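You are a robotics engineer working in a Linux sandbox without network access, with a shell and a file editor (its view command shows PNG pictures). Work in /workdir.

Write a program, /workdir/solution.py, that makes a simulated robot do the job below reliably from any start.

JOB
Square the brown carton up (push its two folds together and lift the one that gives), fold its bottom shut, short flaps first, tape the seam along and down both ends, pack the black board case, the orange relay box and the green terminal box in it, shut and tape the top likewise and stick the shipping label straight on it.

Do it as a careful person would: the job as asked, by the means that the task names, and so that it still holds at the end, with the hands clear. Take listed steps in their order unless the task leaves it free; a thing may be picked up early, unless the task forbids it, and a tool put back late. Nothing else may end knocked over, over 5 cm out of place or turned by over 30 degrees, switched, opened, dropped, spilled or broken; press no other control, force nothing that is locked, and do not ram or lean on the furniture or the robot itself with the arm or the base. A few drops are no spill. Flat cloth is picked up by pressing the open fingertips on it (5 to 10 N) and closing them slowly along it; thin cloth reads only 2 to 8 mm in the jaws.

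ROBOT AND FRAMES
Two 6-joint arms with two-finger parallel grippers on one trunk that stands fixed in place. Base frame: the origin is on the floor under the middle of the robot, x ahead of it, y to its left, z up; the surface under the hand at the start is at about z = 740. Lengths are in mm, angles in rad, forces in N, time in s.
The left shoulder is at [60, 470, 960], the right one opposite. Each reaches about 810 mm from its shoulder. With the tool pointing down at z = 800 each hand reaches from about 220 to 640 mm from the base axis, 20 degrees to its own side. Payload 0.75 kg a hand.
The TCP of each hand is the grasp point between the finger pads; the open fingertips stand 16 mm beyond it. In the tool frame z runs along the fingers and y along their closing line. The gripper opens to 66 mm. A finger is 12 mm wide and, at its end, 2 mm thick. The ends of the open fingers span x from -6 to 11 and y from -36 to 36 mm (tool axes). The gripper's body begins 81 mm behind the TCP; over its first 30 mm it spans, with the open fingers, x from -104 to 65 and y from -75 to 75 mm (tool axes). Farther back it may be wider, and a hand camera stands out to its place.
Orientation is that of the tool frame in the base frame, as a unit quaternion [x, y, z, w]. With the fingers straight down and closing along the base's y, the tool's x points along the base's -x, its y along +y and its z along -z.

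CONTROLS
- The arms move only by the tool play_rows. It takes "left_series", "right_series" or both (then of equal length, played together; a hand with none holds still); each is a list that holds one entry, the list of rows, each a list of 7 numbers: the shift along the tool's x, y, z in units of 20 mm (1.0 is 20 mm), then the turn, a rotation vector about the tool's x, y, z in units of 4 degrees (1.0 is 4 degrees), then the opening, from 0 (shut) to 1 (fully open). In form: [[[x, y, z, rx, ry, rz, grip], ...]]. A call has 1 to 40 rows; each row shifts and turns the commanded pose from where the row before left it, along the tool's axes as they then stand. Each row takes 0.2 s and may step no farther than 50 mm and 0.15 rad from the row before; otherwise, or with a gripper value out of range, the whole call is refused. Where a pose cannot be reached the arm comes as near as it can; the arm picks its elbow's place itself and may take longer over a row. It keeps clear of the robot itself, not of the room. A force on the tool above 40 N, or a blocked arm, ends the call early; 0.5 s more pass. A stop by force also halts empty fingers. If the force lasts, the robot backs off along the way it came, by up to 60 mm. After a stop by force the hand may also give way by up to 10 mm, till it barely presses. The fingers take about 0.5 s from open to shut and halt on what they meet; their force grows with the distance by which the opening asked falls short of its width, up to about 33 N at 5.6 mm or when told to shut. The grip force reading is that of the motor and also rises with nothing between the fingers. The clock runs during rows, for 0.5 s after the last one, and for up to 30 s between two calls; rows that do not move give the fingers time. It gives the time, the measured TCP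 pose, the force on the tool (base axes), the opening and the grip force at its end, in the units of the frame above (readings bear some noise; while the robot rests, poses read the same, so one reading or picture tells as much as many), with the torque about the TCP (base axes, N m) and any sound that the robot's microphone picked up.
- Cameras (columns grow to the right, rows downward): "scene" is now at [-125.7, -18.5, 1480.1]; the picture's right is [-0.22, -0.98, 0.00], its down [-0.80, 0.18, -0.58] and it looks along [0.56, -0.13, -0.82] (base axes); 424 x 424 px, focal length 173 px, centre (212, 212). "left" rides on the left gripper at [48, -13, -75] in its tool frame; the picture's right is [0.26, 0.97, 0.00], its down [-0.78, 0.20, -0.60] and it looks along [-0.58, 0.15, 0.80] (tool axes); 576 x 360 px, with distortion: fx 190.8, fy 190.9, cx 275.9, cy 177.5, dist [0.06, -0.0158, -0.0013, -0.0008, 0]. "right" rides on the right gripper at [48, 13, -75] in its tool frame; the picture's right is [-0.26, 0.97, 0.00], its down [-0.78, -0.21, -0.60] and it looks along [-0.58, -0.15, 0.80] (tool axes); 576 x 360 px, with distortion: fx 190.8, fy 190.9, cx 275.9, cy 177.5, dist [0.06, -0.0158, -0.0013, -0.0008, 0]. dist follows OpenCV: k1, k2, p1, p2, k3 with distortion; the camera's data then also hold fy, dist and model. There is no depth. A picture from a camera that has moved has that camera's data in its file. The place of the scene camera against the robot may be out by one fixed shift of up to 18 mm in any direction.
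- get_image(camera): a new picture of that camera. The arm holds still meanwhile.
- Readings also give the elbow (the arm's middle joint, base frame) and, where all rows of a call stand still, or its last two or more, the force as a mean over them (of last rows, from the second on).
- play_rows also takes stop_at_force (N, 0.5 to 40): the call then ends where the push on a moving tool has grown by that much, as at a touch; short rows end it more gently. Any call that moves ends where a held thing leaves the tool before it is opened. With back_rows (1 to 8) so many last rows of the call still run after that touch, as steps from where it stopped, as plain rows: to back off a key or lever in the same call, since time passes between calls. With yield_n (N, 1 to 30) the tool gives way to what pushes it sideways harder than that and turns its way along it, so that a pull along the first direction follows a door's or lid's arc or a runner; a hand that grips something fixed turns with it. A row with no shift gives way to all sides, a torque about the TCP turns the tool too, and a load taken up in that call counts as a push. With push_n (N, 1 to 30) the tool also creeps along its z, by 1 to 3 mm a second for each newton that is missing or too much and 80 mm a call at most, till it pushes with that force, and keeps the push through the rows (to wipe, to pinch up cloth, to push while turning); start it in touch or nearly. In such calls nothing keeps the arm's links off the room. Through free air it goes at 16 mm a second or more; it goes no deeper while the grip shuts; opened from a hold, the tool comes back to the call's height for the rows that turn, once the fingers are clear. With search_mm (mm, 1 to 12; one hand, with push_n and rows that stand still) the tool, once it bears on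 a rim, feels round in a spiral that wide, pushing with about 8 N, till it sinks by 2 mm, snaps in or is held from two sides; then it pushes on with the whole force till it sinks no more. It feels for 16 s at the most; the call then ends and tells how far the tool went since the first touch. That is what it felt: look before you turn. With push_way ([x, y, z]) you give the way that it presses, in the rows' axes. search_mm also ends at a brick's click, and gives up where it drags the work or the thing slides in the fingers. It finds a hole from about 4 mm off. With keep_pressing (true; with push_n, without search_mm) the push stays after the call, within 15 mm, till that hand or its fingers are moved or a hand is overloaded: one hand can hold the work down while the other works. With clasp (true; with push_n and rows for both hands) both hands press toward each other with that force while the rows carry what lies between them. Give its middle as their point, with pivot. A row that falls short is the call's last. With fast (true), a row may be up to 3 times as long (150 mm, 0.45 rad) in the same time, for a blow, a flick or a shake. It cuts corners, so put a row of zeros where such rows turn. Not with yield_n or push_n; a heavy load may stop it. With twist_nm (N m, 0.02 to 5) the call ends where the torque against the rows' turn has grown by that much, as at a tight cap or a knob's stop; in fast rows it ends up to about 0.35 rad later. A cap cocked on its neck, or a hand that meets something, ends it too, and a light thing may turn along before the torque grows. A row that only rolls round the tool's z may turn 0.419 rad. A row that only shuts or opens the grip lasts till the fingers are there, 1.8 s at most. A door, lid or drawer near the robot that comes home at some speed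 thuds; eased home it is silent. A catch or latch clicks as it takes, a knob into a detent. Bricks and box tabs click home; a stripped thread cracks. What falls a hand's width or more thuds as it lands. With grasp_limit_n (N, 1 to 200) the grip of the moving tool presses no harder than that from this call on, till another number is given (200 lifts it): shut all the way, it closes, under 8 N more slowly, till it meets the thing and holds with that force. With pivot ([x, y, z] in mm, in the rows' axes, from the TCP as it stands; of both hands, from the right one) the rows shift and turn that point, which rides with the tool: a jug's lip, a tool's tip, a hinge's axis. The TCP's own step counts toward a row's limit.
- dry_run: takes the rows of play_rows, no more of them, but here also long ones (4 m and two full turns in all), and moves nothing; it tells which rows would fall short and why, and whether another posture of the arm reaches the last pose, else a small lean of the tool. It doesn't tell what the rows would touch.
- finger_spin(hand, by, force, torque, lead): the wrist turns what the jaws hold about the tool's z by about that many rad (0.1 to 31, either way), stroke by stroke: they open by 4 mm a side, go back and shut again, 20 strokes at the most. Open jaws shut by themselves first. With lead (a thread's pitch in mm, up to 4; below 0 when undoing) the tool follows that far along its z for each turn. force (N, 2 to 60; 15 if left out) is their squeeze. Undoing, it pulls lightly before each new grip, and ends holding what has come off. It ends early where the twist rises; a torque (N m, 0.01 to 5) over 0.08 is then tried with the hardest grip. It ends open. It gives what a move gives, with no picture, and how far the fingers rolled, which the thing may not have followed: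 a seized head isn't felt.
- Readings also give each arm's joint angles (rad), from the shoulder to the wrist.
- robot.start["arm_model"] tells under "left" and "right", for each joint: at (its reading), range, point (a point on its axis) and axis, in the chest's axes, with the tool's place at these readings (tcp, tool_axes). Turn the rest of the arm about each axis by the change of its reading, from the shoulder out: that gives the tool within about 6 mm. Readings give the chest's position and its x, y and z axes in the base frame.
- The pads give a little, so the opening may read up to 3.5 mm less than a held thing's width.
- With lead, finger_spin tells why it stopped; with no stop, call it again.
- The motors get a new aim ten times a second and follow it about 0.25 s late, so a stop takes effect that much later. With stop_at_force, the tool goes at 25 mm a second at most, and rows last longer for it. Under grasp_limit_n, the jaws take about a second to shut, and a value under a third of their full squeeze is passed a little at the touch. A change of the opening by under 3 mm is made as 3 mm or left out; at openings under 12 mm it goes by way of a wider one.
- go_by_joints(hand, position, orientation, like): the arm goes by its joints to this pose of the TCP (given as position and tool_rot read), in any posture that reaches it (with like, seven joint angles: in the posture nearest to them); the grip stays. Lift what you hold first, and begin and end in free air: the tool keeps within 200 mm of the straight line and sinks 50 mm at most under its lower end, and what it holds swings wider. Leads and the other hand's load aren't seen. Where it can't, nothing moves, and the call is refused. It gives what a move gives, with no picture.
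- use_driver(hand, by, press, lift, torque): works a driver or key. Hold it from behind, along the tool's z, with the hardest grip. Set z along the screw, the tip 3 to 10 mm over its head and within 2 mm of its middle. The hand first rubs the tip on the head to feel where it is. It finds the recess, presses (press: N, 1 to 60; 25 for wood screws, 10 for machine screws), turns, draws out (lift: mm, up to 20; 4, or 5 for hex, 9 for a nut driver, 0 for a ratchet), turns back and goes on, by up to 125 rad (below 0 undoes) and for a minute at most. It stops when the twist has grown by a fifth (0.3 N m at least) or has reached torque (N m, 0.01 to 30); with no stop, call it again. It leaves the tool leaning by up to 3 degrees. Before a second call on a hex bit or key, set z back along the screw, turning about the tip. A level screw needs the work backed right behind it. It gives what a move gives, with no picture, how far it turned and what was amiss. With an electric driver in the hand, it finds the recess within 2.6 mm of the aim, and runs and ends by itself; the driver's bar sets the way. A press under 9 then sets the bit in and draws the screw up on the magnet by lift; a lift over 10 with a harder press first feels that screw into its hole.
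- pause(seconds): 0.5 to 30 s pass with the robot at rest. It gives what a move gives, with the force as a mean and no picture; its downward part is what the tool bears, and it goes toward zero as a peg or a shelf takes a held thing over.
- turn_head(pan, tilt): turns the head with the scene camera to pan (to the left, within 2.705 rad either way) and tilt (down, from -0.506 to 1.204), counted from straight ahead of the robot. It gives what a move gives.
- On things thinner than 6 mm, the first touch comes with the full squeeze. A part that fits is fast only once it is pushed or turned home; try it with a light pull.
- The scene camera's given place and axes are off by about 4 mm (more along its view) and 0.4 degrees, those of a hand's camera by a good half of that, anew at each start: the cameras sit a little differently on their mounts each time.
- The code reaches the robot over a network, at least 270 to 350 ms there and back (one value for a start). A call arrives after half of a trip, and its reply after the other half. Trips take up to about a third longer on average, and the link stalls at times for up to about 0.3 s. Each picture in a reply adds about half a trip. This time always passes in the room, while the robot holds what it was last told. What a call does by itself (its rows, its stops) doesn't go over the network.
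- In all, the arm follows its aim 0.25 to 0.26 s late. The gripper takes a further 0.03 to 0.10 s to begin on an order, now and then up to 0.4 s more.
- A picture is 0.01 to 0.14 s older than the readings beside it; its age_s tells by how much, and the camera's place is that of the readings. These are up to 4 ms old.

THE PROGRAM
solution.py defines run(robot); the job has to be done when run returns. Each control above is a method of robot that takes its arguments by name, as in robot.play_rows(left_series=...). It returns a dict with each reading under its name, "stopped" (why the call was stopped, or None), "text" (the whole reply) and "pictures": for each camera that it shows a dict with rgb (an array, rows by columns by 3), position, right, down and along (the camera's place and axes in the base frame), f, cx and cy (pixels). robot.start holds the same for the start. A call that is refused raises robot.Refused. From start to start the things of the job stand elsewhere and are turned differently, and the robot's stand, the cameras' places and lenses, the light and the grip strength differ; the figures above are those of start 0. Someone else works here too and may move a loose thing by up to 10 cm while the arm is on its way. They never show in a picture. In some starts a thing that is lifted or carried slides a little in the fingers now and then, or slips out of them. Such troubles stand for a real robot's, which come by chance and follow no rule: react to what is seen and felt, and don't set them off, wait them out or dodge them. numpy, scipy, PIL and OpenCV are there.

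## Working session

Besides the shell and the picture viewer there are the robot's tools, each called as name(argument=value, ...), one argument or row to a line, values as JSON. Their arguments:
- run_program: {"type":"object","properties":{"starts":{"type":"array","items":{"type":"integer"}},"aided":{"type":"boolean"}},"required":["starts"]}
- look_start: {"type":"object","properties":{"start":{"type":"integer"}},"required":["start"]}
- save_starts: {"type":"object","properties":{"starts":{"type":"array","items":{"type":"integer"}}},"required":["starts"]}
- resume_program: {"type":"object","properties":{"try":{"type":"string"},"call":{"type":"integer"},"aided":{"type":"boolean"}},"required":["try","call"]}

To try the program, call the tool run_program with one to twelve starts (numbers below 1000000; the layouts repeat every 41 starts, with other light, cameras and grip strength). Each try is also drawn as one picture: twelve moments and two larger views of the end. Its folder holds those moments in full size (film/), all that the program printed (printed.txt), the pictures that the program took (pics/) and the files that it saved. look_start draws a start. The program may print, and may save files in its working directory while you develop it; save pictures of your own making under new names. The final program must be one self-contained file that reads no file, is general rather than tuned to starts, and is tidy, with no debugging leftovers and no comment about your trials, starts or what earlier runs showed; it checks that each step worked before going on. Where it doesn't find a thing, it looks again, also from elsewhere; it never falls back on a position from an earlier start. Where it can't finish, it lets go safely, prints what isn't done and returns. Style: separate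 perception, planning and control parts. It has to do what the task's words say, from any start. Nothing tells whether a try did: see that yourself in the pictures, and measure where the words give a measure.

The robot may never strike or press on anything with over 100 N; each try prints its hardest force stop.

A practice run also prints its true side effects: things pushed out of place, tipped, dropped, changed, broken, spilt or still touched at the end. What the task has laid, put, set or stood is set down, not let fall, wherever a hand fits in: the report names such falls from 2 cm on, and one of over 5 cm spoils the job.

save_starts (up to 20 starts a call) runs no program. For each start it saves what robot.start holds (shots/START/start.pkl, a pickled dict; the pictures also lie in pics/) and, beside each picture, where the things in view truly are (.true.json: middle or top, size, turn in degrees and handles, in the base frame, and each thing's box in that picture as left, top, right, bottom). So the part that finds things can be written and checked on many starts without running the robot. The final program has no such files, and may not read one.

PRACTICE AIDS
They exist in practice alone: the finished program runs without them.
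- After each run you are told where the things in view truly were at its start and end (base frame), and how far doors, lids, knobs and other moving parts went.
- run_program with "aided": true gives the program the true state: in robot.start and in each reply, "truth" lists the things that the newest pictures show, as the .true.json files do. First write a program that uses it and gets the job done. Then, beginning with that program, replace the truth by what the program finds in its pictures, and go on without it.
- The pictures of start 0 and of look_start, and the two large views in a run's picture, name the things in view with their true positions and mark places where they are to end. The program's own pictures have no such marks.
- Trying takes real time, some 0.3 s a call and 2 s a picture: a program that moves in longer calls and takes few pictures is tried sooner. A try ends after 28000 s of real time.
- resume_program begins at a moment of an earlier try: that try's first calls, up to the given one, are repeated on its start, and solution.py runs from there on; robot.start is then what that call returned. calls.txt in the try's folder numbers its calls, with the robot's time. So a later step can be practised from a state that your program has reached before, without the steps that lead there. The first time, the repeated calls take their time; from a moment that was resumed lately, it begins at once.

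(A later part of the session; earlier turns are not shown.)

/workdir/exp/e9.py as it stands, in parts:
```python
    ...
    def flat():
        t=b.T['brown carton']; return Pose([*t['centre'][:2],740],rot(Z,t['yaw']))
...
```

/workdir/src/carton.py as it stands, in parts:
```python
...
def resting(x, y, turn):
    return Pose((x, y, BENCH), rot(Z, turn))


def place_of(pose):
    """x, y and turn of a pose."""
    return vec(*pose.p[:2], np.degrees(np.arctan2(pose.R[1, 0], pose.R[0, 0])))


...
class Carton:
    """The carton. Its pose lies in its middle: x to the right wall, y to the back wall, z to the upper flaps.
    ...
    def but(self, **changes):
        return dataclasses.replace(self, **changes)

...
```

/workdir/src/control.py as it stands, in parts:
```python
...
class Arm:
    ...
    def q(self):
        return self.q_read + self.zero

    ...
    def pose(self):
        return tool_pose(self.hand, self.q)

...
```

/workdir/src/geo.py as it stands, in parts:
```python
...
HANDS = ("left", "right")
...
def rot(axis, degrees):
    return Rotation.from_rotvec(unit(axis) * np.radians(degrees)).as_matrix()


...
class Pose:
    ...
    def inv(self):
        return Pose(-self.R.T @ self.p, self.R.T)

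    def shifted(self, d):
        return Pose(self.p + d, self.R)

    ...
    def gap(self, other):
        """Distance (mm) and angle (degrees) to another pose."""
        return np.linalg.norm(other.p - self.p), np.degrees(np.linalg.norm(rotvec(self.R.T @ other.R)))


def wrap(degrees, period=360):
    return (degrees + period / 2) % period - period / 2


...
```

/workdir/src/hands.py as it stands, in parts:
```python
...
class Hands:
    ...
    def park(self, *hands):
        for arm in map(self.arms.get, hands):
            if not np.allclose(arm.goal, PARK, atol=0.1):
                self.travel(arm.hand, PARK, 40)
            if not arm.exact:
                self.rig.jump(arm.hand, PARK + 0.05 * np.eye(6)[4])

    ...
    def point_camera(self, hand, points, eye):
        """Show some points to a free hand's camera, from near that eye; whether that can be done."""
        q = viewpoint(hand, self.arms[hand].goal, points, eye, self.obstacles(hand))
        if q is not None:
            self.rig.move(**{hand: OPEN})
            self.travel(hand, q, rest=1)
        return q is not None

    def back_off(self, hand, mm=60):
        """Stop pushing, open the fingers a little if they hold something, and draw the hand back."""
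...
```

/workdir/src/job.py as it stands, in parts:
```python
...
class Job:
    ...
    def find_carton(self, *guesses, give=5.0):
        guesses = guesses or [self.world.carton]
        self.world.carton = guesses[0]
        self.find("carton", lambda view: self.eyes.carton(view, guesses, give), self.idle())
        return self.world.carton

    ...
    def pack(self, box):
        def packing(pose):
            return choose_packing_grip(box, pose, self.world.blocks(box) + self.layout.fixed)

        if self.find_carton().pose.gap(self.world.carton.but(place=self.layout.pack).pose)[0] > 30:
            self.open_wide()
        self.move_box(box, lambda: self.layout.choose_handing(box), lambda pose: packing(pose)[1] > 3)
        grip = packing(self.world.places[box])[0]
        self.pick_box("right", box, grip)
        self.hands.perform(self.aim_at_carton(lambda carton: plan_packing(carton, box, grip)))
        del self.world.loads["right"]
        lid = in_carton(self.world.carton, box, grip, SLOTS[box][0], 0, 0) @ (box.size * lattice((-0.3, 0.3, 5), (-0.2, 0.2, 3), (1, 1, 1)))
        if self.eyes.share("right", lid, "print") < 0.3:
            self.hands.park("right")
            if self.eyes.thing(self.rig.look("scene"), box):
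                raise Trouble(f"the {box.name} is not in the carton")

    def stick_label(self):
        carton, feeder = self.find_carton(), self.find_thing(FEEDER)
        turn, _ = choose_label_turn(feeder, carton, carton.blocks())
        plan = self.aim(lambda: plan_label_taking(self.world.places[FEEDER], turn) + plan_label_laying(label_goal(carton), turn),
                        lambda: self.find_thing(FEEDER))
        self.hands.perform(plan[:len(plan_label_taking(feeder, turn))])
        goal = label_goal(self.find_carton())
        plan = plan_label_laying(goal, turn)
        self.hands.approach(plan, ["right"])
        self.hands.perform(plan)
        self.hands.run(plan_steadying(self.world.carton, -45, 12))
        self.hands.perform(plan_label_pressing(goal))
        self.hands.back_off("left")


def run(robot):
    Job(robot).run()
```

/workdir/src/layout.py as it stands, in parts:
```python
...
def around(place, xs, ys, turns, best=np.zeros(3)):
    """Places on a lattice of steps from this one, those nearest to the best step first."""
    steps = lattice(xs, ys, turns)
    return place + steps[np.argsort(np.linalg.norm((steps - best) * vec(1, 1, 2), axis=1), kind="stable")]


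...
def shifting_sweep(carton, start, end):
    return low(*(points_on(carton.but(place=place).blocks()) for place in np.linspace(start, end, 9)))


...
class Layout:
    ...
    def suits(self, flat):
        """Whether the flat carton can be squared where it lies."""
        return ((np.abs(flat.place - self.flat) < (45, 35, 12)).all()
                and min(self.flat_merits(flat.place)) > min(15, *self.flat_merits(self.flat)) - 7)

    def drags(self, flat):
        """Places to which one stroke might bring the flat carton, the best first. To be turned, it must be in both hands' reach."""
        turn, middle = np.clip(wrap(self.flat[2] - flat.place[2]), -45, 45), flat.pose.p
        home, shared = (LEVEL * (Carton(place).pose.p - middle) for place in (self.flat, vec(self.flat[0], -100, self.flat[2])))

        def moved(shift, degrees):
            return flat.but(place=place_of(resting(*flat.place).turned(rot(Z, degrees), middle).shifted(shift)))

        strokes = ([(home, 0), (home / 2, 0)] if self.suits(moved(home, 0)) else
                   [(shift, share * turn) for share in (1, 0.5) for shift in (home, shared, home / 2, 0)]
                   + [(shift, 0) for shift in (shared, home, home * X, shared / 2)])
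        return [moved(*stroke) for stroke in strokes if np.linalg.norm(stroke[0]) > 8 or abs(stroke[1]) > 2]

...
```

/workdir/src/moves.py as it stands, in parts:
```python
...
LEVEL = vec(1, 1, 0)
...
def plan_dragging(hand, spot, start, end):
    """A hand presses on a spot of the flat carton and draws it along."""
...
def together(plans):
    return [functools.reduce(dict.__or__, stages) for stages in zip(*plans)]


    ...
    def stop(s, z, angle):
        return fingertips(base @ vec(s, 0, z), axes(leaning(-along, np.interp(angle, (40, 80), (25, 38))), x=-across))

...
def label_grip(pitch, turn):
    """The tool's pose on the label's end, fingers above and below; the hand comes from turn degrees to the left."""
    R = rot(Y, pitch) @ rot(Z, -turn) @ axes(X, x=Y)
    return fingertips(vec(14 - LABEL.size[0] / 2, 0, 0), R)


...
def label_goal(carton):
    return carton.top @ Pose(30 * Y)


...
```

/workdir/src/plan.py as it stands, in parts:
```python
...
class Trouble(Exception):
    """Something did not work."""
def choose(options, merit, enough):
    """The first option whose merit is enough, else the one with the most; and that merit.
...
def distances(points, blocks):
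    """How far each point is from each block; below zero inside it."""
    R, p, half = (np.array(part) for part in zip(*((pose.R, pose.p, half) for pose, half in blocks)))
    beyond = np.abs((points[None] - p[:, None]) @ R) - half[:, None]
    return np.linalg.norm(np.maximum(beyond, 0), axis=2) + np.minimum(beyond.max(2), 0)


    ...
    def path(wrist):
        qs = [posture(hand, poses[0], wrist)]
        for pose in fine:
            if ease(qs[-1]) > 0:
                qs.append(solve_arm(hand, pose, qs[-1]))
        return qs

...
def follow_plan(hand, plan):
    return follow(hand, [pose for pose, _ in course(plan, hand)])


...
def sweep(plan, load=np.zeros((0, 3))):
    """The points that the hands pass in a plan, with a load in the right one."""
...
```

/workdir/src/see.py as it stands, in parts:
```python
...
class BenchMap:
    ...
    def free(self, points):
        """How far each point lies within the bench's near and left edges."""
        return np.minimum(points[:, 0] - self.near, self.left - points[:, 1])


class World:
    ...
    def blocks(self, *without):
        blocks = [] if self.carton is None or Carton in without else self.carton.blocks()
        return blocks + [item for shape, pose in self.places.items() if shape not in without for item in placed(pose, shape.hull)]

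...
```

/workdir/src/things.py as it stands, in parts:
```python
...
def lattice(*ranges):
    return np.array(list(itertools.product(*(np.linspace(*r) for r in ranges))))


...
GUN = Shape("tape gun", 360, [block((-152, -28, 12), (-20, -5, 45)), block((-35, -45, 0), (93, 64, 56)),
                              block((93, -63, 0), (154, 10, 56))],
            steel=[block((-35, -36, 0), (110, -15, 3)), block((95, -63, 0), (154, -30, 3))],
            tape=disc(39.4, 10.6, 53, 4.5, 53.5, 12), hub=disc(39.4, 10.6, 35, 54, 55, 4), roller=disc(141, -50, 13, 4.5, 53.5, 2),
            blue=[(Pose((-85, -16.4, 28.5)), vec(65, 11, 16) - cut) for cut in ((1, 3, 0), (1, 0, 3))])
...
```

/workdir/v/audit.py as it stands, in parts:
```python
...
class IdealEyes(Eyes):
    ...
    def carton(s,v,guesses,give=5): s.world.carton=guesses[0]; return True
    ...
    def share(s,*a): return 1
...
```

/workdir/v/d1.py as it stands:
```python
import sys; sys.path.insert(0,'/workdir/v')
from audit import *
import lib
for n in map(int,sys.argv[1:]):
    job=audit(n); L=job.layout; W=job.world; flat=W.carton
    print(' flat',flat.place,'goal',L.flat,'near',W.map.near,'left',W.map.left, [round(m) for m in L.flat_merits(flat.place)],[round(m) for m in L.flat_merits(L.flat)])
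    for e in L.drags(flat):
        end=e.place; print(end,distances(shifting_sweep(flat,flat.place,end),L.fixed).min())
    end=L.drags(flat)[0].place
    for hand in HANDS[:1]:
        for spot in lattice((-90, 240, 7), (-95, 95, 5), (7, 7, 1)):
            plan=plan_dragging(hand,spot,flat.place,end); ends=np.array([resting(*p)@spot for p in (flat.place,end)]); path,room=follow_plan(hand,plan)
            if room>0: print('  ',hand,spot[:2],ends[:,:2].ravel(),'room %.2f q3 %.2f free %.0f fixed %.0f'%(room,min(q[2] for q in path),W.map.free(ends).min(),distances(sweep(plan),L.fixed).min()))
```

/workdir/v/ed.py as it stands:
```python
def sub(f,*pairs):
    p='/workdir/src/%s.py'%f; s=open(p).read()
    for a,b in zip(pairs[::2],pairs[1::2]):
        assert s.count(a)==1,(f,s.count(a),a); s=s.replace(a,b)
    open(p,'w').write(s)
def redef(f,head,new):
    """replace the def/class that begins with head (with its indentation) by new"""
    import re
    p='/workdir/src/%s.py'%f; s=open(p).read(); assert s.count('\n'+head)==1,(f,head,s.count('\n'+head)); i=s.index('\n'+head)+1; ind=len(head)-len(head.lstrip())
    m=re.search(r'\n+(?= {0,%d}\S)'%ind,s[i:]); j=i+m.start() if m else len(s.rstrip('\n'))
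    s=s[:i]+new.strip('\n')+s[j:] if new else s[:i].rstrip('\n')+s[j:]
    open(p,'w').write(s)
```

View /workdir/v/a.png

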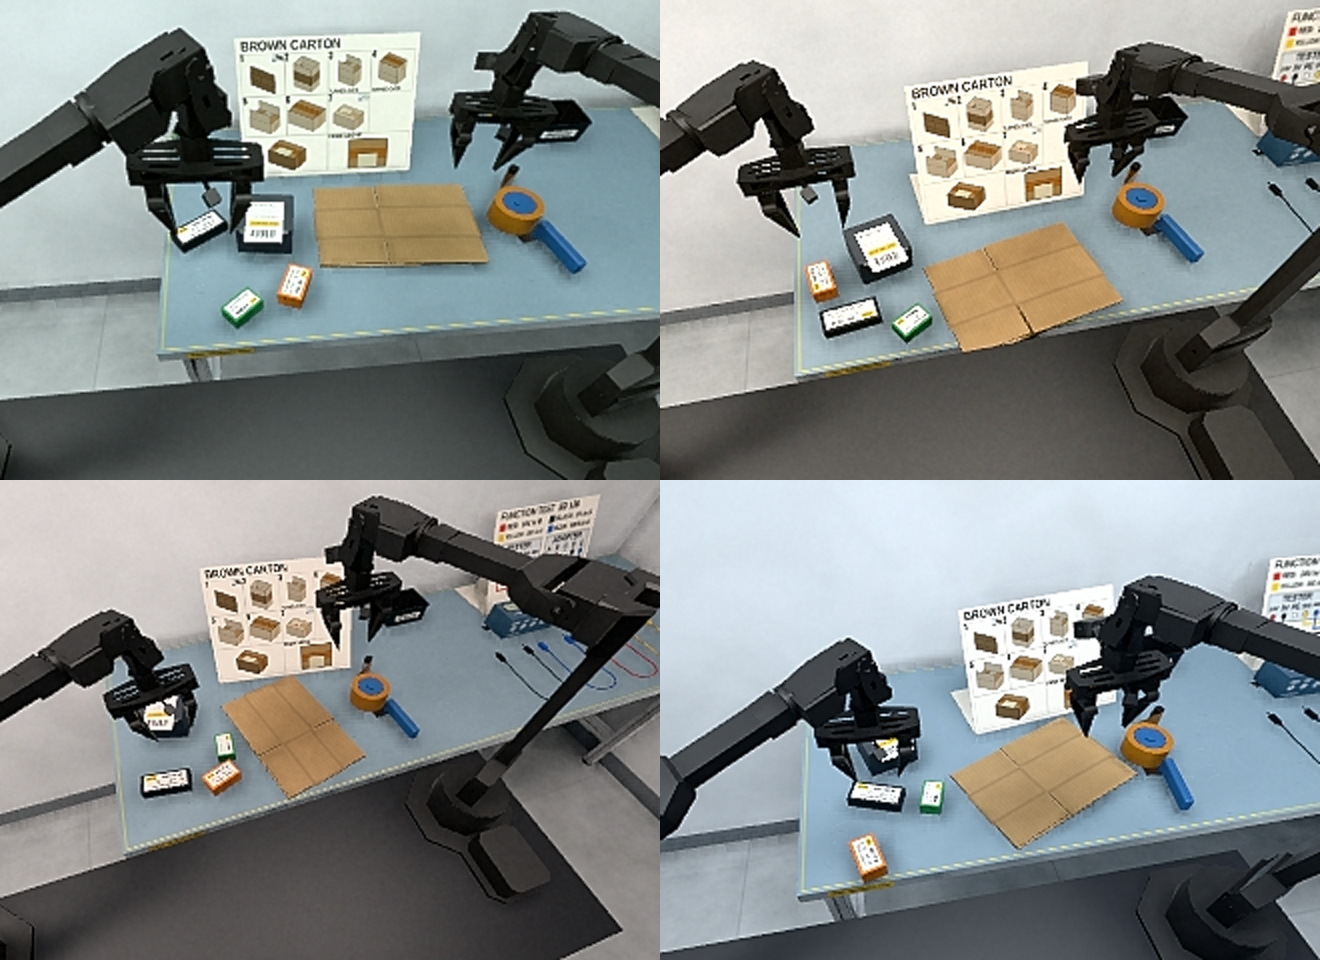

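```bash
cd /workdir && python3 - <<'E'
import sys; sys.path.insert(0,'v')
from ed import *
sub('layout','''        strokes = ([(home, 0), (home / 2, 0)] if self.suits(moved(home, 0)) else
                   [(shift, share * turn) for share in (1, 0.5) for shift in (home, shared, home / 2, 0)]
                   + [(shift, 0) for shift in (shared, home, home * X, shared / 2)])
''','''        def can_turn(shift):
            return distances(shifting_sweep(flat, moved(shift, 0).place, moved(shift, turn).place), self.fixed).min() > 8

        strokes = [(home, 0), (home / 2, 0)]
        if not self.suits(moved(home, 0)):
            strokes = ([(shift, share * turn) for share in (1, 0.5) for shift in (home, shared, home / 2, 0, -40 * X)]
                       + [(shift, 0) for shift in (shared, home, home - 25 * X, home - 50 * X) if can_turn(shift)] + [(home * X, 0)])
''')
E
python3 v/d1.py 27 2>&1 | head -1 | cut -c1-200; ./mk; (nohup sh -c 'for n in $(seq 0 39); do nice python3 v/audit.py $n 2>&1 | tail -1; done > /tmp/aud_all.txt' >/dev/null 2>&1 &)
```

```text
27 (584 -263 -95) 40s cpu2 flat(405 -210 -64) work(385 -180 -65) pack(395 -255 -110) Dr FAIL square the carton up: no hand can drag the flat carton |
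01:07:02 2459 lines
```

```bash
cd /workdir && python3 v/d1.py 27 2>&1 | cut -c1-200
```

```text
27 (584 -263 -95) 40s cpu2 flat(405 -210 -64) work(385 -180 -65) pack(395 -255 -110) Dr FAIL square the carton up: no hand can drag the flat carton |
 flat [ 444.4 -263.   -95. ] goal [ 405. -210.  -64.] near 300.0 left 180.0 [78, 66, -32, 0, -150] [27, 19, 73, 16, 20]
[ 405. -210.  -64.] 4.8165428130197085
[ 405. -100.  -64.] -11.528276661728796
[ 405.  -240.2  -64. ] 16.987832184877938
[ 405.  -270.3  -64. ] 39.137242583293244
[ 365.  -270.3  -64. ] 46.70313585386615
[ 424.2 -203.7  -79.5] -6.502749136568582
[424.2 -93.7 -79.5] -10.271894780438743
[ 424.2 -233.8  -79.5] 13.323494893713232
[ 424.2 -264.   -79.5] 43.14698570850064
[ 384.2 -264.   -79.5] 50.14124725167731
   left [-90. -95.] [ 357.6 -165.1  280.2 -170.8] room 0.14 q3 0.97 free -20 fixed 55
   left [-90.  -47.5] [ 404.9 -169.2  322.9 -149.9] room 0.01 q3 0.71 free 23 fixed 21
```

```bash
cd /workdir && python3 - <<'E'
import sys; sys.path.insert(0,'v')
from ed import *
redef('layout','    def drags(','')
redef('layout','    def choose_drag(','''
    def stroke(self, flat, end):
        """The plan that drags the flat carton to the end, with both hands if it has to turn; None if there is none."""
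        boxes, turned = self.world.blocks(Carton, GUN), flat.pose.gap(end.pose)[1] > 1

        def holds(hand):
            for spot in lattice((-90, 240, 7), (-95, 95, 5), (7, 7, 1)):
                plan = plan_dragging(hand, spot, flat.place, end.place)
                ends = np.array([resting(*carton.place) @ spot for carton in (flat, end)])
                path, room = follow_plan(hand, plan)
                if room > 0.06 and min(q[2] for q in path) > 0.8 and self.world.map.free(ends).min() > 15:
                    cloud = sweep(plan)
                    if distances(cloud, self.fixed).min() > 8:
                        yield plan, ends, 150 * (distances(cloud, boxes).min() < 12) + 600 * max(0, 0.15 - room, 1 - path[0][2])

        def merit(group):
            ends, cost = np.array([ends for _, ends, _ in group]), sum(cost for *_, cost in group)
            apart = (ends[0] - ends[-1])[:, 1].min()
            return apart - np.linalg.norm(ends[:, 0].mean(0) - flat.pose.p) - cost if apart > 110 or not turned else -np.inf

        before, meanwhile = (distances(shifting_sweep(flat, flat.place, c.place), self.fixed).min() for c in (flat, end))
        if meanwhile > min(before - 2, 5) and (turned or flat.pose.gap(end.pose)[0] > 8):
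            options = [list(holds(hand)) for hand in HANDS]
            group, _ = choose(itertools.product(*options) if turned else zip(sum(options, [])), merit, np.inf)
            return group and together([plan for plan, *_ in group])

    def choose_drag(self, flat):
        """The next stroke that brings the flat carton nearer to its place, as a plan; and the carton after it."""
        home, turn = Carton(self.flat).pose.p, np.clip(wrap(self.flat[2] - flat.place[2]), -45, 45)
        shared = home + (-100 - self.flat[1]) * Y          # both hands reach it there

        def moved(middle, degrees=0):
            shift = LEVEL * (middle - flat.pose.p)
            return flat.but(place=place_of(resting(*flat.place).turned(rot(Z, degrees), flat.pose.p).shifted(shift)))

        def turns(middle):
            return (moved(goal, share * turn) for share in (1, 0.5) for goal in (home, shared, (home + middle) / 2, middle))

        ends = [moved(home), moved((home + flat.pose.p) / 2)]
        if not self.suits(ends[0]):
            stops = (moved(middle) for middle in around(shared, (-60, 20, 5), (-180, 0, 7), (0, 0, 1)))
            ends = itertools.chain(turns(flat.pose.p), (stop for stop in stops if self.stroke(flat, stop)
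                                                        and any(self.stroke(stop, end) for end in turns(stop.pose.p))))
        for end in itertools.chain(ends, [moved(flat.pose.p + (home - flat.pose.p) * X)]):
            if plan := self.stroke(flat, end):
                return plan, end
        raise Trouble("no hand can drag the flat carton")
''')
E
python3 v/audit.py 27 0 2>&1 | cut -c1-250; cat /tmp/aud_all.txt | cut -c1-250
```

```text
27 (584 -263 -95) 1171s cpu17 flat(405 -210 -64) work(385 -180 -65) pack(395 -255 -110) Dr o:R(460 50 -150) Dlr g:L(380 70 -120) Dr G(532 -630 12)s G(460 -640 -10)12 b:L(365 -35 155) o:L(350 -35 155) G(460 -640 -10)12 G(460 -640 -10)s |
0 (450 -180 -90) 1129s cpu14 flat(435 -190 -72) work(415 -180 -71) pack(435 -255 -110) Dlr o:L(420 110 -60) G(546 -591 12)s G(500 -660 -10)9 b:L(395 -35 135) o:L(395 -35 -25) g:L(380 -35 155) G(500 -660 -10)9 G(500 -660 -10)s | square up/q3 left=2 ta
0 (450 -180 -90) 1129s cpu13 flat(435 -190 -72) work(415 -180 -71) pack(435 -255 -110) Dlr o:L(420 110 -60) G(546 -591 12)s G(500 -660 -10)9 b:L(395 -35 135) o:L(395 -35 -25) g:L(380 -35 155) G(500 -660 -10)9 G(500 -660 -10)s | square up/ease left=7 
1 (418 -218 -87) 1175s cpu14 flat(405 -190 -68) work(385 -180 -65) Dlr G(465 -541 -17)s g:L(480 10 180) o:R(400 50 -150) G(460 -640 -10)12 b:L(335 -35 -25) o:R(335 -35 155) g:L(335 -35 155) G(460 -640 -10)12 G(460 -640 -10)s | square up/ease left=8 s
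2 (406 -92 -72) 1122s cpu11 Dr G(523 -535 -12)s G(440 -620 0)12 b:L(350 -35 155) o:L(335 -35 155) Ng:l(500 92 104) g:L(335 -35 155) G(440 -620 0)12 G(440 -620 0)s | stand up/ease right=13 foldhut/ease left=4 tapetom/ease right=8 turnver/stand left=10
3 (346 -207 -80) 1141s cpu20 flat(360 -210 -68) work(345 -190 -71) Dlr g:L(540 150 180) G(478 -644 9)s G(500 -640 -10)12 b:L(335 -35 155) o:L(335 -35 -25) g:L(335 -35 155) G(500 -640 -10)12 G(500 -640 -10)s | square up/ease left=11 square up/q3 left=
```

```bash
cd /workdir && grep share runs/058_start17/log.txt; cat v/show.py | head -30; python3 v/show.py 58_17 3 0.75 356 393 430 590 598 622
```

```text
*243 share scene tape 1.0 
*246 share left tape 1.0 
*251 share right tape 1.0 
*356 share right print nan 
*393 share right print nan 
*430 share right print nan 
*557 share scene tape 1.0 
*560 share left tape 1.0 
*565 share right tape 1.0 
"""show.py RUN cols scale calls... [o]  (o: overlay what the world held after the look); a:b ranges; cameras by s/l/r suffix"""
import sys; sys.path.insert(0,'/workdir/v')
from lib import *
run,cols,sc=sys.argv[1],int(sys.argv[2]),float(sys.argv[3]); a=sys.argv[4:]; over='o' in a; zoom=[float(x[1:]) for x in a if x[0]=='z']; at=[vec(*map(float,x[1:].split(','))) for x in a if x[0]=='@']
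a=[x for x in a if x[0] not in 'oz@']
def want(n,cam):
    for x in a:
        c=x[-1] if x[-1] in 'slr' else None; x=x.rstrip('slr')
        if (c is None or c==cam[0]) and (int(x.split(':')[0] or 0)<=n<=int(x.split(':')[1] or 9999) if ':' in x else int(x)==n): return True
pics={}; after={}
for r in records(run):
    if r[0]=='start': start0=r[2]
    if r[0]=='call' and r[2]=='get_image' and want(r[1],r[3]['camera']): pics[r[1]]=(r[3]['camera'],r[4]['pictures'][r[3]['camera']])
    if r[0]=='eye':
        for n in range(r[3],r[1]+1):
            if n in pics and (n>r[3] or r[7]): after[n]=r[6]
W,H=int(576*sc),int(360*sc); ims=[]
for n,(cam,p) in pics.items():
    im=p['rgb']; M=np.array([[sc,0,(sc-1)/2],[0,sc,(sc-1)/2]]); v=View(p); focus=at[0] if at else vec(420,-150,800)
    if n in after:
        job=Job(types.SimpleNamespace(start=start0)); restore(job,after[n]); v=View(p,job.rig.mounts[cam],job.rig.arms.get(cam))
    if cam=='scene' or zoom:
        u=v.project(focus[None])[0]; k=W/(p['f']*(1000 if cam=='scene' and not zoom else zoom[0])/np.linalg.norm(focus-v.pose.p)); M=np.array([[k,0,W/2-k*u[0]],[0,k,H/2-k*u[1]]])
    if cam!='scene' and p['down'][2]>-.3: M=-M; M[:,2]+=(W,H)
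    im=cv2.warpAffine(im,M,(W,H),flags=cv2.INTER_CUBIC)
    if over and n in after:
        Wd=job.world; models=[s.painted(pose) for s,pose in Wd.places.items()]+[s.painted(job.rig.arms[h].pose@g.inv()) for h,(s,g) in Wd.loads.items()]+([Wd.carton.painted()] if Wd.carton else [])
        for m in models:
            for paint in m:
                o=Outline(m,paint,v.pose.p,[],8.); P=o.points[(o.points-v.pose.p)@v.pose.R[:,2]>10]
[356, 393, 430]
```

View /workdir/v/a.png

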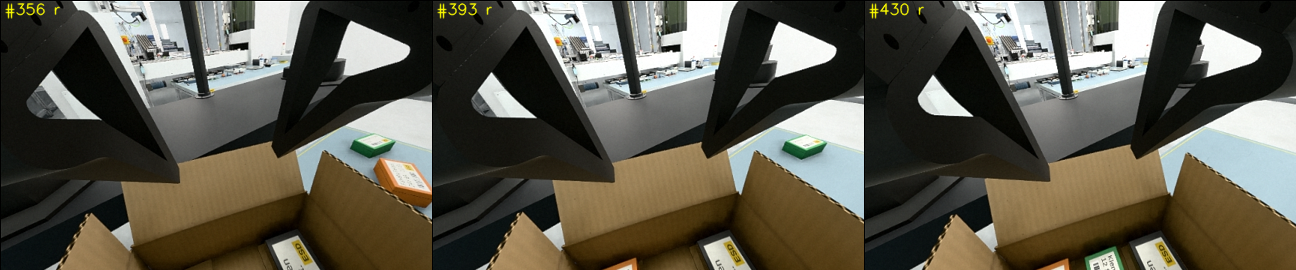

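```bash
cd /workdir && python3 - <<'E'
import sys; sys.path.insert(0,'v')
from ed import *
sub('job','''        if self.eyes.share("right", lid, "print") < 0.3:
''','''        if self.hands.point_camera("right", lid, self.world.carton.top @ (190 * Z)) and self.eyes.share("right", lid, "print") < 0.3:
''',
'''        goal = label_goal(self.find_carton())
''','''        self.eyes.share("left", self.left.pose @ label_grip(15, turn).inv() @ lattice((-25, 25, 5), (-25, 25, 5), (0, 0, 1)), "print")
        goal = label_goal(self.find_carton())
''',
'''        self.hands.back_off("left")

''','''        self.hands.back_off("left")
        spots = goal @ lattice((-57, 57, 5), (-38, 38, 5), (0, 0, 1))
        if self.hands.point_camera("right", spots, goal @ (190 * Z)):
            self.eyes.share("right", spots, "print", Carton)
        self.hands.park(*HANDS)
        self.eyes.share("scene", spots, "print", Carton)

''')
E
./mk
```

```text
01:08:34 2469 lines
```

run_program(
  starts=[0,1,2,3,5,8,13,14,19,25,27,30],
  aided=true,
)

```text
start 0: the program ran to its end; ended at 942 s after 369 calls; force stops 1, the hardest at 40 N; side effects: sp carton is still touched; picture: runs/059_start0/film.png
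truly, at the start (base frame, mm): brown carton middle [450.0, -179.0, 742.0], turned -90.0 degrees; black board case middle [496.0, 172.0, 753.0], turned -68.0 degrees; brown carton inside top [408.0, -179.0, 818.0], turned -90.0 degrees; orange relay box middle [396.0, 31.0, 757.0], turned 24.0 degrees; green terminal box middle [489.0, 36.0, 755.0], turned -88.0 degrees; shipping label middle [648.0, 83.0, 815.0], turned -78.0 degrees; brown carton back bottom flap middle [364.0, -329.0, 751.0], turned to 0.0 degrees (shut 90.0, open 0.0); brown carton back wall middle [450.0, -329.0, 751.0], turned to 178.0 degrees (shut 90.0, open 0.0); brown carton front bottom flap middle [364.0, -179.0, 742.0], turned to 0.0 degrees (shut 90.0, open 0.0); brown carton left bottom flap middle [367.0, -144.0, 748.0], turned to 0.0 degrees (shut 90.0, open 0.0); brown carton left wall middle [450.0, -144.0, 748.0], turned to 2.0 degrees (shut 90.0, open 0.0); brown carton back top flap middle [537.0, -329.0, 751.0], turned to 0.0 degrees (shut 90.0, open 0.0); brown carton front top flap middle [536.0, -179.0, 742.0], turned to 0.0 degrees (shut 90.0, open 0.0); brown carton left top flap middle [532.0, -144.0, 748.0], turned to 0.0 degrees (shut 90.0, open 0.0); label feeder middle [674.0, 88.0, 777.0], turned -78.0 degrees
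truly, at the end (base frame, mm): black board case middle [496.0, 172.0, 753.0], turned -68.0 degrees; brown carton inside top [241.0, -107.0, 875.0], turned -90.0 degrees; orange relay box middle [424.0, 80.0, 757.0], turned 49.0 degrees; green terminal box middle [489.0, 36.0, 755.0], turned -88.0 degrees; shipping label middle [648.0, 83.0, 815.0], turned -78.0 degrees
truly, parts that move: brown carton back bottom flap turns from 90 (shut) to 0 (open) degrees: 0 at the start, -1.7 to 33.5 on the way, 12.2 at the end; brown carton back wall turns from 90 (shut) to 0 (open) degrees: 178 at the start, 45 to 178 on the way, 91.6 at the end; brown carton front bottom flap turns from 90 (shut) to 0 (open) degrees: 0 at the start, -1.2 to 90.3 on the way, 38.6 at the end; brown carton left bottom flap turns from 90 (shut) to 0 (open) degrees: 0 at the start, 0 to 115.1 on the way, 87.5 at the end; brown carton left wall turns from 90 (shut) to 0 (open) degrees: 2 at the start, 2 to 135.1 on the way, 88.4 at the end; brown carton back top flap turns from 90 (shut) to 0 (open) degrees: 0 at the start, -7.4 to 5.3 on the way, -0.3 at the end; brown carton front top flap turns from 90 (shut) to 0 (open) degrees: 0 at the start, -8.3 to 4.8 on the way, 1.2 at the end; brown carton left top flap turns from 90 (shut) to 0 (open) degrees: 0 at the start, -0.3 to 1.4 on the way, 0.7 at the end
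Trouble: a move ended early: stopped in row 8 (left hand): the held thing left the tool; the commanded pose is now the measured one (#80)
Trouble: the orange relay box is out of the left hand's reach (#90)
Trouble: the left arm cannot reach all the way (#165)
Trouble: a move ended early: stopped in row 3 (left hand): the force on the tool passed its limit at 40 N (the readings are from after the stop); the commanded pose is now the measured one (#279)
Trouble: the flaps do not lie flat (#305)
Trouble: the flaps do not lie flat (#317)
Trouble: the carton is not to be seen (#365)
Not done: tape its bottom; turn it over; open it wide; pack the black board case; pack the orange relay box; pack the green terminal box; fold its top shut; tape its top; put the tape gun back; stick the label on; clear the hands (#369)

start 1: the program ran to its end; ended at 977 s after 339 calls; force stops 0; side effects: none; picture: runs/059_start1/film.png
truly, at the start (base frame, mm): brown carton middle [418.0, -223.0, 742.0], turned -88.0 degrees; black board case middle [355.0, 125.0, 753.0], turned -2.0 degrees; brown carton inside top [376.0, -224.0, 818.0], turned -88.0 degrees; orange relay box middle [303.0, -67.0, 757.0], turned -179.0 degrees; green terminal box middle [476.0, -50.0, 755.0], turned 150.0 degrees; shipping label middle [506.0, 129.0, 815.0], turned -106.0 degrees; brown carton left bottom flap middle [334.0, -191.0, 748.0], turned to 0.0 degrees (shut 90.0, open 0.0); brown carton front bottom flap middle [332.0, -226.0, 742.0], turned to 0.0 degrees (shut 90.0, open 0.0); brown carton left wall middle [416.0, -188.0, 748.0], turned to 2.0 degrees (shut 90.0, open 0.0); brown carton back bottom flap middle [338.0, -376.0, 751.0], turned to 0.0 degrees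 (shut 90.0, open 0.0); brown carton back wall middle [424.0, -372.0, 751.0], turned to 178.0 degrees (shut 90.0, open 0.0); brown carton left top flap middle [499.0, -184.0, 748.0], turned to 0.0 degrees (shut 90.0, open 0.0); brown carton front top flap middle [504.0, -219.0, 742.0], turned to 0.0 degrees (shut 90.0, open 0.0); brown carton back top flap middle [510.0, -369.0, 751.0], turned to 0.0 degrees (shut 90.0, open 0.0); label feeder middle [531.0, 122.0, 777.0], turned -106.0 degrees; blue tape gun middle [466.0, -541.0, 769.0], turned -16.0 degrees
truly, at the end (base frame, mm): brown carton middle [330.0, -223.0, 742.0], turned -85.0 degrees; black board case middle [355.0, 125.0, 753.0], turned -2.0 degrees; orange relay box middle [413.0, 39.0, 757.0], turned 59.0 degrees; green terminal box middle [512.0, -13.0, 755.0], turned 149.0 degrees; shipping label middle [506.0, 129.0, 815.0], turned -106.0 degrees; brown carton back wall middle [337.0, -293.0, 878.0], turned to 117.9 degrees (shut 90.0, open 0.0); brown carton back bottom flap middle [251.0, -301.0, 878.0], turned to 0.0 degrees (shut 90.0, open 0.0)
truly, parts that move: brown carton left bottom flap turns from 90 (shut) to 0 (open) degrees: 0 at the start, -1.2 to 0 on the way, -1.2 at the end; brown carton front bottom flap turns from 90 (shut) to 0 (open) degrees: 0 at the start, 0 to 3.6 on the way, 1.1 at the end; brown carton left wall turns from 90 (shut) to 0 (open) degrees: 2 at the start, 2 to 135.1 on the way, 62.1 at the end; brown carton back bottom flap turns from 90 (shut) to 0 (open) degrees: 0 at the start, 0 to 0 on the way, 0 at the end; brown carton back wall turns from 90 (shut) to 0 (open) degrees: 178 at the start, 45 to 178 on the way, 117.9 at the end; brown carton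 left top flap turns from 90 (shut) to 0 (open) degrees: 0 at the start, 0 to 1.3 on the way, 1.3 at the end; brown carton front top flap turns from 90 (shut) to 0 (open) degrees: 0 at the start, 0 to 0.8 on the way, 0.8 at the end; brown carton back top flap turns from 90 (shut) to 0 (open) degrees: 0 at the start, 0 to 0.1 on the way, 0.1 at the end
Trouble: the green terminal box is out of the left hand's reach (#73)
Trouble: the carton's corner stands at 2 degrees (#151)
Trouble: the carton's corner stands at 31 degrees (#176)
Trouble: the carton's corner stands at 30 degrees (#200)
Trouble: the carton is not to be seen (#254)
Trouble: the carton is not to be seen (#281)
Trouble: the carton is not to be seen (#308)
Trouble: the carton is not to be seen (#335)
Not done: stand it bottom up; fold its bottom shut; tape its bottom; turn it over; open it wide; pack the black board case; pack the orange relay box; pack the green terminal box; fold its top shut; tape its top; put the tape gun back; stick the label on; clear the hands (#339)

start 2: the program ran to its end; ended at 436 s after 177 calls; force stops 1, the hardest at 40 N; side effects: none; picture: runs/059_start2/film.png
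truly, at the start (base frame, mm): brown carton middle [386.0, -93.0, 742.0], turned -72.0 degrees; black board case middle [463.0, 256.0, 753.0], turned 63.0 degrees; brown carton inside top [346.0, -106.0, 818.0], turned -72.0 degrees; orange relay box middle [345.0, 115.0, 757.0], turned -28.0 degrees; green terminal box middle [501.0, 108.0, 755.0], turned -76.0 degrees; shipping label middle [612.0, 158.0, 815.0], turned -76.0 degrees; brown carton left bottom flap middle [296.0, -86.0, 748.0], turned to 0.0 degrees (shut 90.0, open 0.0); brown carton front bottom flap middle [304.0, -120.0, 742.0], turned to 0.0 degrees (shut 90.0, open 0.0); brown carton left wall middle [375.0, -60.0, 748.0], turned to 2.0 degrees (shut 90.0, open 0.0); brown carton back bottom flap middle [351.0, -263.0, 751.0], turned to 0.0 degrees (shut 90.0, open 0.0); brown carton back wall middle [433.0, -236.0, 751.0], turned to 178.0 degrees (shut 90.0, open 0.0); brown carton left top flap middle [453.0, -34.0, 748.0], turned to 0.0 degrees (shut 90.0, open 0.0); brown carton front top flap middle [468.0, -66.0, 742.0], turned to 0.0 degrees (shut 90.0, open 0.0); brown carton back top flap middle [515.0, -208.0, 751.0], turned to 0.0 degrees (shut 90.0, open 0.0); label feeder middle [637.0, 164.0, 777.0], turned -76.0 degrees
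truly, at the end (base frame, mm): brown carton middle [373.0, 14.0, 767.0], turned -75.0 degrees; black board case middle [463.0, 256.0, 753.0], turned 63.0 degrees; brown carton inside top [337.0, -14.0, 842.0], turned -75.0 degrees; orange relay box middle [367.0, 94.0, 757.0], turned -14.0 degrees; green terminal box middle [501.0, 108.0, 755.0], turned -76.0 degrees; shipping label middle [612.0, 158.0, 815.0], turned -76.0 degrees
truly, parts that move: brown carton left bottom flap turns from 90 (shut) to 0 (open) degrees: 0 at the start, 0 to 0 on the way, 0 at the end; brown carton front bottom flap turns from 90 (shut) to 0 (open) degrees: 0 at the start, 0 to 0.6 on the way, 0.6 at the end; brown carton left wall turns from 90 (shut) to 0 (open) degrees: 2 at the start, 2 to 92.4 on the way, 30.2 at the end; brown carton back bottom flap turns from 90 (shut) to 0 (open) degrees: 0 at the start, 0 to 0 on the way, 0 at the end; brown carton back wall turns from 90 (shut) to 0 (open) degrees: 178 at the start, 87.6 to 178 on the way, 149.8 at the end; brown carton left top flap turns from 90 (shut) to 0 (open) degrees: 0 at the start, 0 to 0 on the way, 0 at the end; brown carton front top flap turns from 90 (shut) to 0 (open) degrees: 0 at the start, 0 to 0.1 on the way, 0 at the end; brown carton back top flap turns from 90 (shut) to 0 (open) degrees: 0 at the start, 0 to 0 on the way, 0 at the end
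Trouble: the carton's corner stands at 10 degrees (#115)
Trouble: a move ended early: stopped in row 8 (left hand): the force on the tool passed its limit at 40 N (the readings are from after the stop); the commanded pose is now the measured one (#125)
Trouble: the carton's corner stands at 30 degrees (#149)
Trouble: the carton's corner stands at 31 degrees (#173)
Not done: square the carton up; stand it bottom up; fold its bottom shut; tape its bottom; turn it over; open it wide; pack the black board case; pack the orange relay box; pack the green terminal box; fold its top shut; tape its top; put the tape gun back; stick the label on; clear the hands (#177)

start 3: the program ran to its end; ended at 542 s after 219 calls; force stops 0; side effects: none; picture: runs/059_start3/film.png
truly, at the start (base frame, mm): brown carton middle [343.0, -222.0, 742.0], turned -80.0 degrees; black board case middle [340.0, 75.0, 753.0], turned -82.0 degrees; brown carton inside top [301.0, -229.0, 818.0], turned -80.0 degrees; orange relay box middle [442.0, 131.0, 757.0], turned -170.0 degrees; green terminal box middle [300.0, -47.0, 755.0], turned 121.0 degrees; shipping label middle [463.0, -10.0, 815.0], turned -75.0 degrees; brown carton back wall middle [370.0, -369.0, 751.0], turned to 178.0 degrees (shut 90.0, open 0.0); brown carton back top flap middle [455.0, -354.0, 751.0], turned to 0.0 degrees (shut 90.0, open 0.0); brown carton back bottom flap middle [285.0, -385.0, 751.0], turned to 0.0 degrees (shut 90.0, open 0.0); label feeder middle [488.0, -3.0, 777.0], turned -75.0 degrees; blue tape gun middle [476.0, -656.0, 769.0], turned 9.0 degrees; carton leaflet middle [683.0, -328.0, 873.0], turned -87.0 degrees; brown carton front top flap middle [428.0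, -206.0, 742.0], turned to 0.0 degrees (shut 90.0, open 0.0); brown carton left wall middle [337.0, -187.0, 748.0], turned to 2.0 degrees (shut 90.0, open 0.0); brown carton left top flap middle [418.0, -172.0, 748.0], turned to 0.0 degrees (shut 90.0, open 0.0); brown carton front bottom flap middle [258.0, -237.0, 742.0], turned to 0.0 degrees (shut 90.0, open 0.0)
truly, at the end (base frame, mm): brown carton middle [359.0, -234.0, 742.0], turned -66.0 degrees; black board case middle [340.0, 75.0, 753.0], turned -82.0 degrees; brown carton inside top [320.0, -251.0, 818.0], turned -66.0 degrees; orange relay box middle [442.0, 131.0, 757.0], turned -170.0 degrees; green terminal box middle [538.0, -106.0, 755.0], turned 90.0 degrees; shipping label middle [463.0, -10.0, 815.0], turned -75.0 degrees
truly, parts that move: brown carton back wall turns from 90 (shut) to 0 (open) degrees: 178 at the start, 178 to 178 on the way, 178 at the end; brown carton back top flap turns from 90 (shut) to 0 (open) degrees: 0 at the start, 0 to 0.4 on the way, 0.4 at the end; brown carton back bottom flap turns from 90 (shut) to 0 (open) degrees: 0 at the start, 0 to 0 on the way, 0 at the end; brown carton front top flap turns from 90 (shut) to 0 (open) degrees: 0 at the start, 0 to 0.1 on the way, 0.1 at the end; brown carton left wall turns from 90 (shut) to 0 (open) degrees: 2 at the start, 2 to 2 on the way, 2 at the end; brown carton left top flap turns from 90 (shut) to 0 (open) degrees: 0 at the start, 0 to 0 on the way, 0 at the end; brown carton front bottom flap turns from 90 (shut) to 0 (open) degrees: 0 at the start, 0 to 0 on the way, 0 at the end; brown carton left bottom flap turns from 90 (shut) to 0 (open) degrees: 0 at the start, 0 to 0.3 on the way, 0.3 at the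 end
Trouble: the carton's corner stands at 2 degrees (#118)
Trouble: the carton's corner stands at 2 degrees (#151)
Trouble: the carton's corner stands at 2 degrees (#183)
Trouble: the carton's corner stands at 2 degrees (#215)
Not done: square the carton up; stand it bottom up; fold its bottom shut; tape its bottom; turn it over; open it wide; pack the black board case; pack the orange relay box; pack the green terminal box; fold its top shut; tape its top; put the tape gun back; stick the label on; clear the hands (#219)

start 5: the program ran to its end; ended at 486 s after 184 calls; force stops 3, the hardest at 40 N; side effects: none; picture: runs/059_start5/film.png
truly, at the start (base frame, mm): black board case middle [373.0, 312.0, 753.0], turned -4.0 degrees; brown carton inside top [438.0, -21.0, 818.0], turned -126.0 degrees; orange relay box middle [340.0, 151.0, 757.0], turned 79.0 degrees; green terminal box middle [436.0, 206.0, 755.0], turned 1.0 degrees; shipping label middle [594.0, 204.0, 815.0], turned -94.0 degrees; brown carton back bottom flap middle [314.0, -117.0, 751.0], turned to 0.0 degrees (shut 90.0, open 0.0); brown carton back wall middle [384.0, -168.0, 751.0], turned to 178.0 degrees (shut 90.0, open 0.0); brown carton front bottom flap middle [402.0, 4.0, 742.0], turned to 0.0 degrees (shut 90.0, open 0.0); brown carton left bottom flap middle [425.0, 31.0, 748.0], turned to 0.0 degrees (shut 90.0, open 0.0); brown carton left wall middle [492.0, -18.0, 748.0], turned to 2.0 degrees (shut 90.0, open 0.0); brown carton back top flap middle [454.0, -218.0, 751.0], turned to 0.0 degrees (shut 90.0, open 0.0); brown carton front top flap middle [542.0, -97.0, 742.0], turned to 0.0 degrees (shut 90.0, open 0.0); brown carton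 left top flap middle [559.0, -66.0, 748.0], turned to 0.0 degrees (shut 90.0, open 0.0); label feeder middle [620.0, 202.0, 777.0], turned -94.0 degrees; blue tape gun middle [453.0, -396.0, 769.0], turned 11.0 degrees
truly, at the end (base frame, mm): brown carton middle [368.0, 19.0, 766.0], turned -75.0 degrees; black board case middle [373.0, 312.0, 753.0], turned -4.0 degrees; brown carton inside top [332.0, -8.0, 841.0], turned -75.0 degrees; orange relay box middle [374.0, 114.0, 757.0], turned 80.0 degrees; green terminal box middle [436.0, 206.0, 755.0], turned 1.0 degrees; shipping label middle [594.0, 204.0, 815.0], turned -94.0 degrees
truly, parts that move: brown carton back bottom flap turns from 90 (shut) to 0 (open) degrees: 0 at the start, 0 to 0 on the way, 0 at the end; brown carton back wall turns from 90 (shut) to 0 (open) degrees: 178 at the start, 86.9 to 178 on the way, 147.2 at the end; brown carton front bottom flap turns from 90 (shut) to 0 (open) degrees: 0 at the start, 0 to 0.4 on the way, 0.4 at the end; brown carton left bottom flap turns from 90 (shut) to 0 (open) degrees: 0 at the start, 0 to 0 on the way, 0 at the end; brown carton left wall turns from 90 (shut) to 0 (open) degrees: 2 at the start, 2 to 93.1 on the way, 32.8 at the end; brown carton back top flap turns from 90 (shut) to 0 (open) degrees: 0 at the start, 0 to 0.3 on the way, 0.3 at the end; brown carton front top flap turns from 90 (shut) to 0 (open) degrees: 0 at the start, -0.1 to 0.2 on the way, 0 at the end; brown carton left top flap turns from 90 (shut) to 0 (open) degrees: 0 at the start, 0 to 0.4 on the way, 0.4 at the end
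Trouble: the carton's corner stands at 5 degrees (#136)
Trouble: a move ended early: stopped in row 3 (left hand): the force on the tool passed its limit at 40 N (the readings are from after the stop); the commanded pose is now the measured one (#149)
Trouble: a move ended early: stopped in row 3 (left hand): the force on the tool passed its limit at 40 N (the readings are from after the stop); the commanded pose is now the measured one (#165)
Trouble: a move ended early: stopped in row 3 (left hand): the force on the tool passed its limit at 40 N (the readings are from after the stop); the commanded pose is now the measured one (#178)
Not done: square the carton up; stand it bottom up; fold its bottom shut; tape its bottom; turn it over; open it wide; pack the black board case; pack the orange relay box; pack the green terminal box; fold its top shut; tape its top; put the tape gun back; stick the label on; clear the hands (#184)

start 8: the program ran to its end; ended at 1207 s after 491 calls; force stops 1, the hardest at 40 N; side effects: none; picture: runs/059_start8/film.png
truly, at the start (base frame, mm): brown carton middle [466.0, -261.0, 742.0], turned -83.0 degrees; black board case middle [417.0, 14.0, 753.0], turned -42.0 degrees; brown carton inside top [424.0, -265.0, 818.0], turned -83.0 degrees; orange relay box middle [564.0, 131.0, 757.0], turned 112.0 degrees; green terminal box middle [342.0, -122.0, 755.0], turned -112.0 degrees; shipping label middle [577.0, 1.0, 815.0], turned -87.0 degrees; brown carton back bottom flap middle [398.0, -419.0, 751.0], turned to 0.0 degrees (shut 90.0, open 0.0); brown carton front bottom flap middle [380.0, -270.0, 742.0], turned to 0.0 degrees (shut 90.0, open 0.0); brown carton left bottom flap middle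 [380.0, -235.0, 748.0], turned to 0.0 degrees (shut 90.0, open 0.0); brown carton back wall middle [483.0, -409.0, 751.0], turned to 178.0 degrees (shut 90.0, open 0.0); brown carton left wall middle [462.0, -226.0, 748.0], turned to 2.0 degrees (shut 90.0, open 0.0); brown carton back top flap middle [569.0, -400.0, 751.0], turned to 0.0 degrees (shut 90.0, open 0.0); brown carton front top flap middle [552.0, -251.0, 742.0], turned to 0.0 degrees (shut 90.0, open 0.0); brown carton left top flap middle [544.0, -216.0, 748.0], turned to 0.0 degrees (shut 90.0, open 0.0); blue tape gun middle [541.0, -595.0, 769.0], turned -17.0 degrees; label feeder middle [603.0, 3.0, 777.0], turned -87.0 degrees
truly, at the end (base frame, mm): brown carton middle [232.0, -119.0, 858.0], turned -95.0 degrees; black board case middle [466.0, 43.0, 753.0], turned -35.0 degrees; brown carton inside top [307.0, -125.0, 903.0], turned -95.0 degrees; orange relay box middle [564.0, 131.0, 757.0], turned 112.0 degrees; green terminal box middle [340.0, 106.0, 755.0], turned 0.0 degrees; shipping label middle [577.0, 1.0, 815.0], turned -87.0 degrees
truly, parts that move: brown carton back bottom flap turns from 90 (shut) to 0 (open) degrees: 0 at the start, -1.6 to 90.3 on the way, 90.3 at the end; brown carton front bottom flap turns from 90 (shut) to 0 (open) degrees: 0 at the start, -1.7 to 90.3 on the way, 89.9 at the end; brown carton left bottom flap turns from 90 (shut) to 0 (open) degrees: 0 at the start, 0 to 94.2 on the way, 90 at the end; brown carton back wall turns from 90 (shut) to 0 (open) degrees: 178 at the start, 45 to 178 on the way, 91.9 at the end; brown carton left wall turns from 90 (shut) to 0 (open) degrees: 2 at the start, 2 to 135.1 on the way, 88.1 at the end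; brown carton back top flap turns from 90 (shut) to 0 (open) degrees: 0 at the start, -6.2 to 14.5 on the way, -5.1 at the end; brown carton front top flap turns from 90 (shut) to 0 (open) degrees: 0 at the start, -12.8 to 7.7 on the way, -0.2 at the end; brown carton left top flap turns from 90 (shut) to 0 (open) degrees: 0 at the start, 0 to 2.5 on the way, 2.4 at the end
Trouble: a move ended early: stopped in row 3 (right hand): the force on the tool passed its limit at 40 N (the readings are from after the stop); the commanded pose is now the measured one (#211)
Trouble: the right fingers read 0 mm instead of 3 mm (#226)
Trouble: the right fingers read 0 mm instead of 3 mm (#243)
Trouble: the right fingers read 27 mm instead of 22 mm (#356)
Trouble: the right arm cannot reach all the way (#384)
Trouble: the right arm cannot reach all the way (#431)
Trouble: the right arm cannot reach all the way (#435)
Trouble: the right arm cannot reach all the way (#437)
Trouble: the right arm cannot reach all the way (#452)
Trouble: the right arm cannot reach all the way (#456)
Trouble: the right arm cannot reach all the way (#460)
Trouble: the right arm cannot reach all the way (#462)
Trouble: the right arm cannot reach all the way (#477)
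Trouble: the right arm cannot reach all the way (#481)
Trouble: the right arm cannot reach all the way (#485)
Trouble: the right arm cannot reach all the way (#487)
Not done: tape its bottom; turn it over; open it wide; pack the black board case; pack the orange relay box; pack the green terminal box; fold its top shut; tape its top; put the tape gun back; stick the label on; clear the hands (#491)

start 13: the program ran to its end; ended at 445 s after 168 calls; force stops 3, the hardest at 45 N; side effects: none; picture: runs/059_start13/film.png
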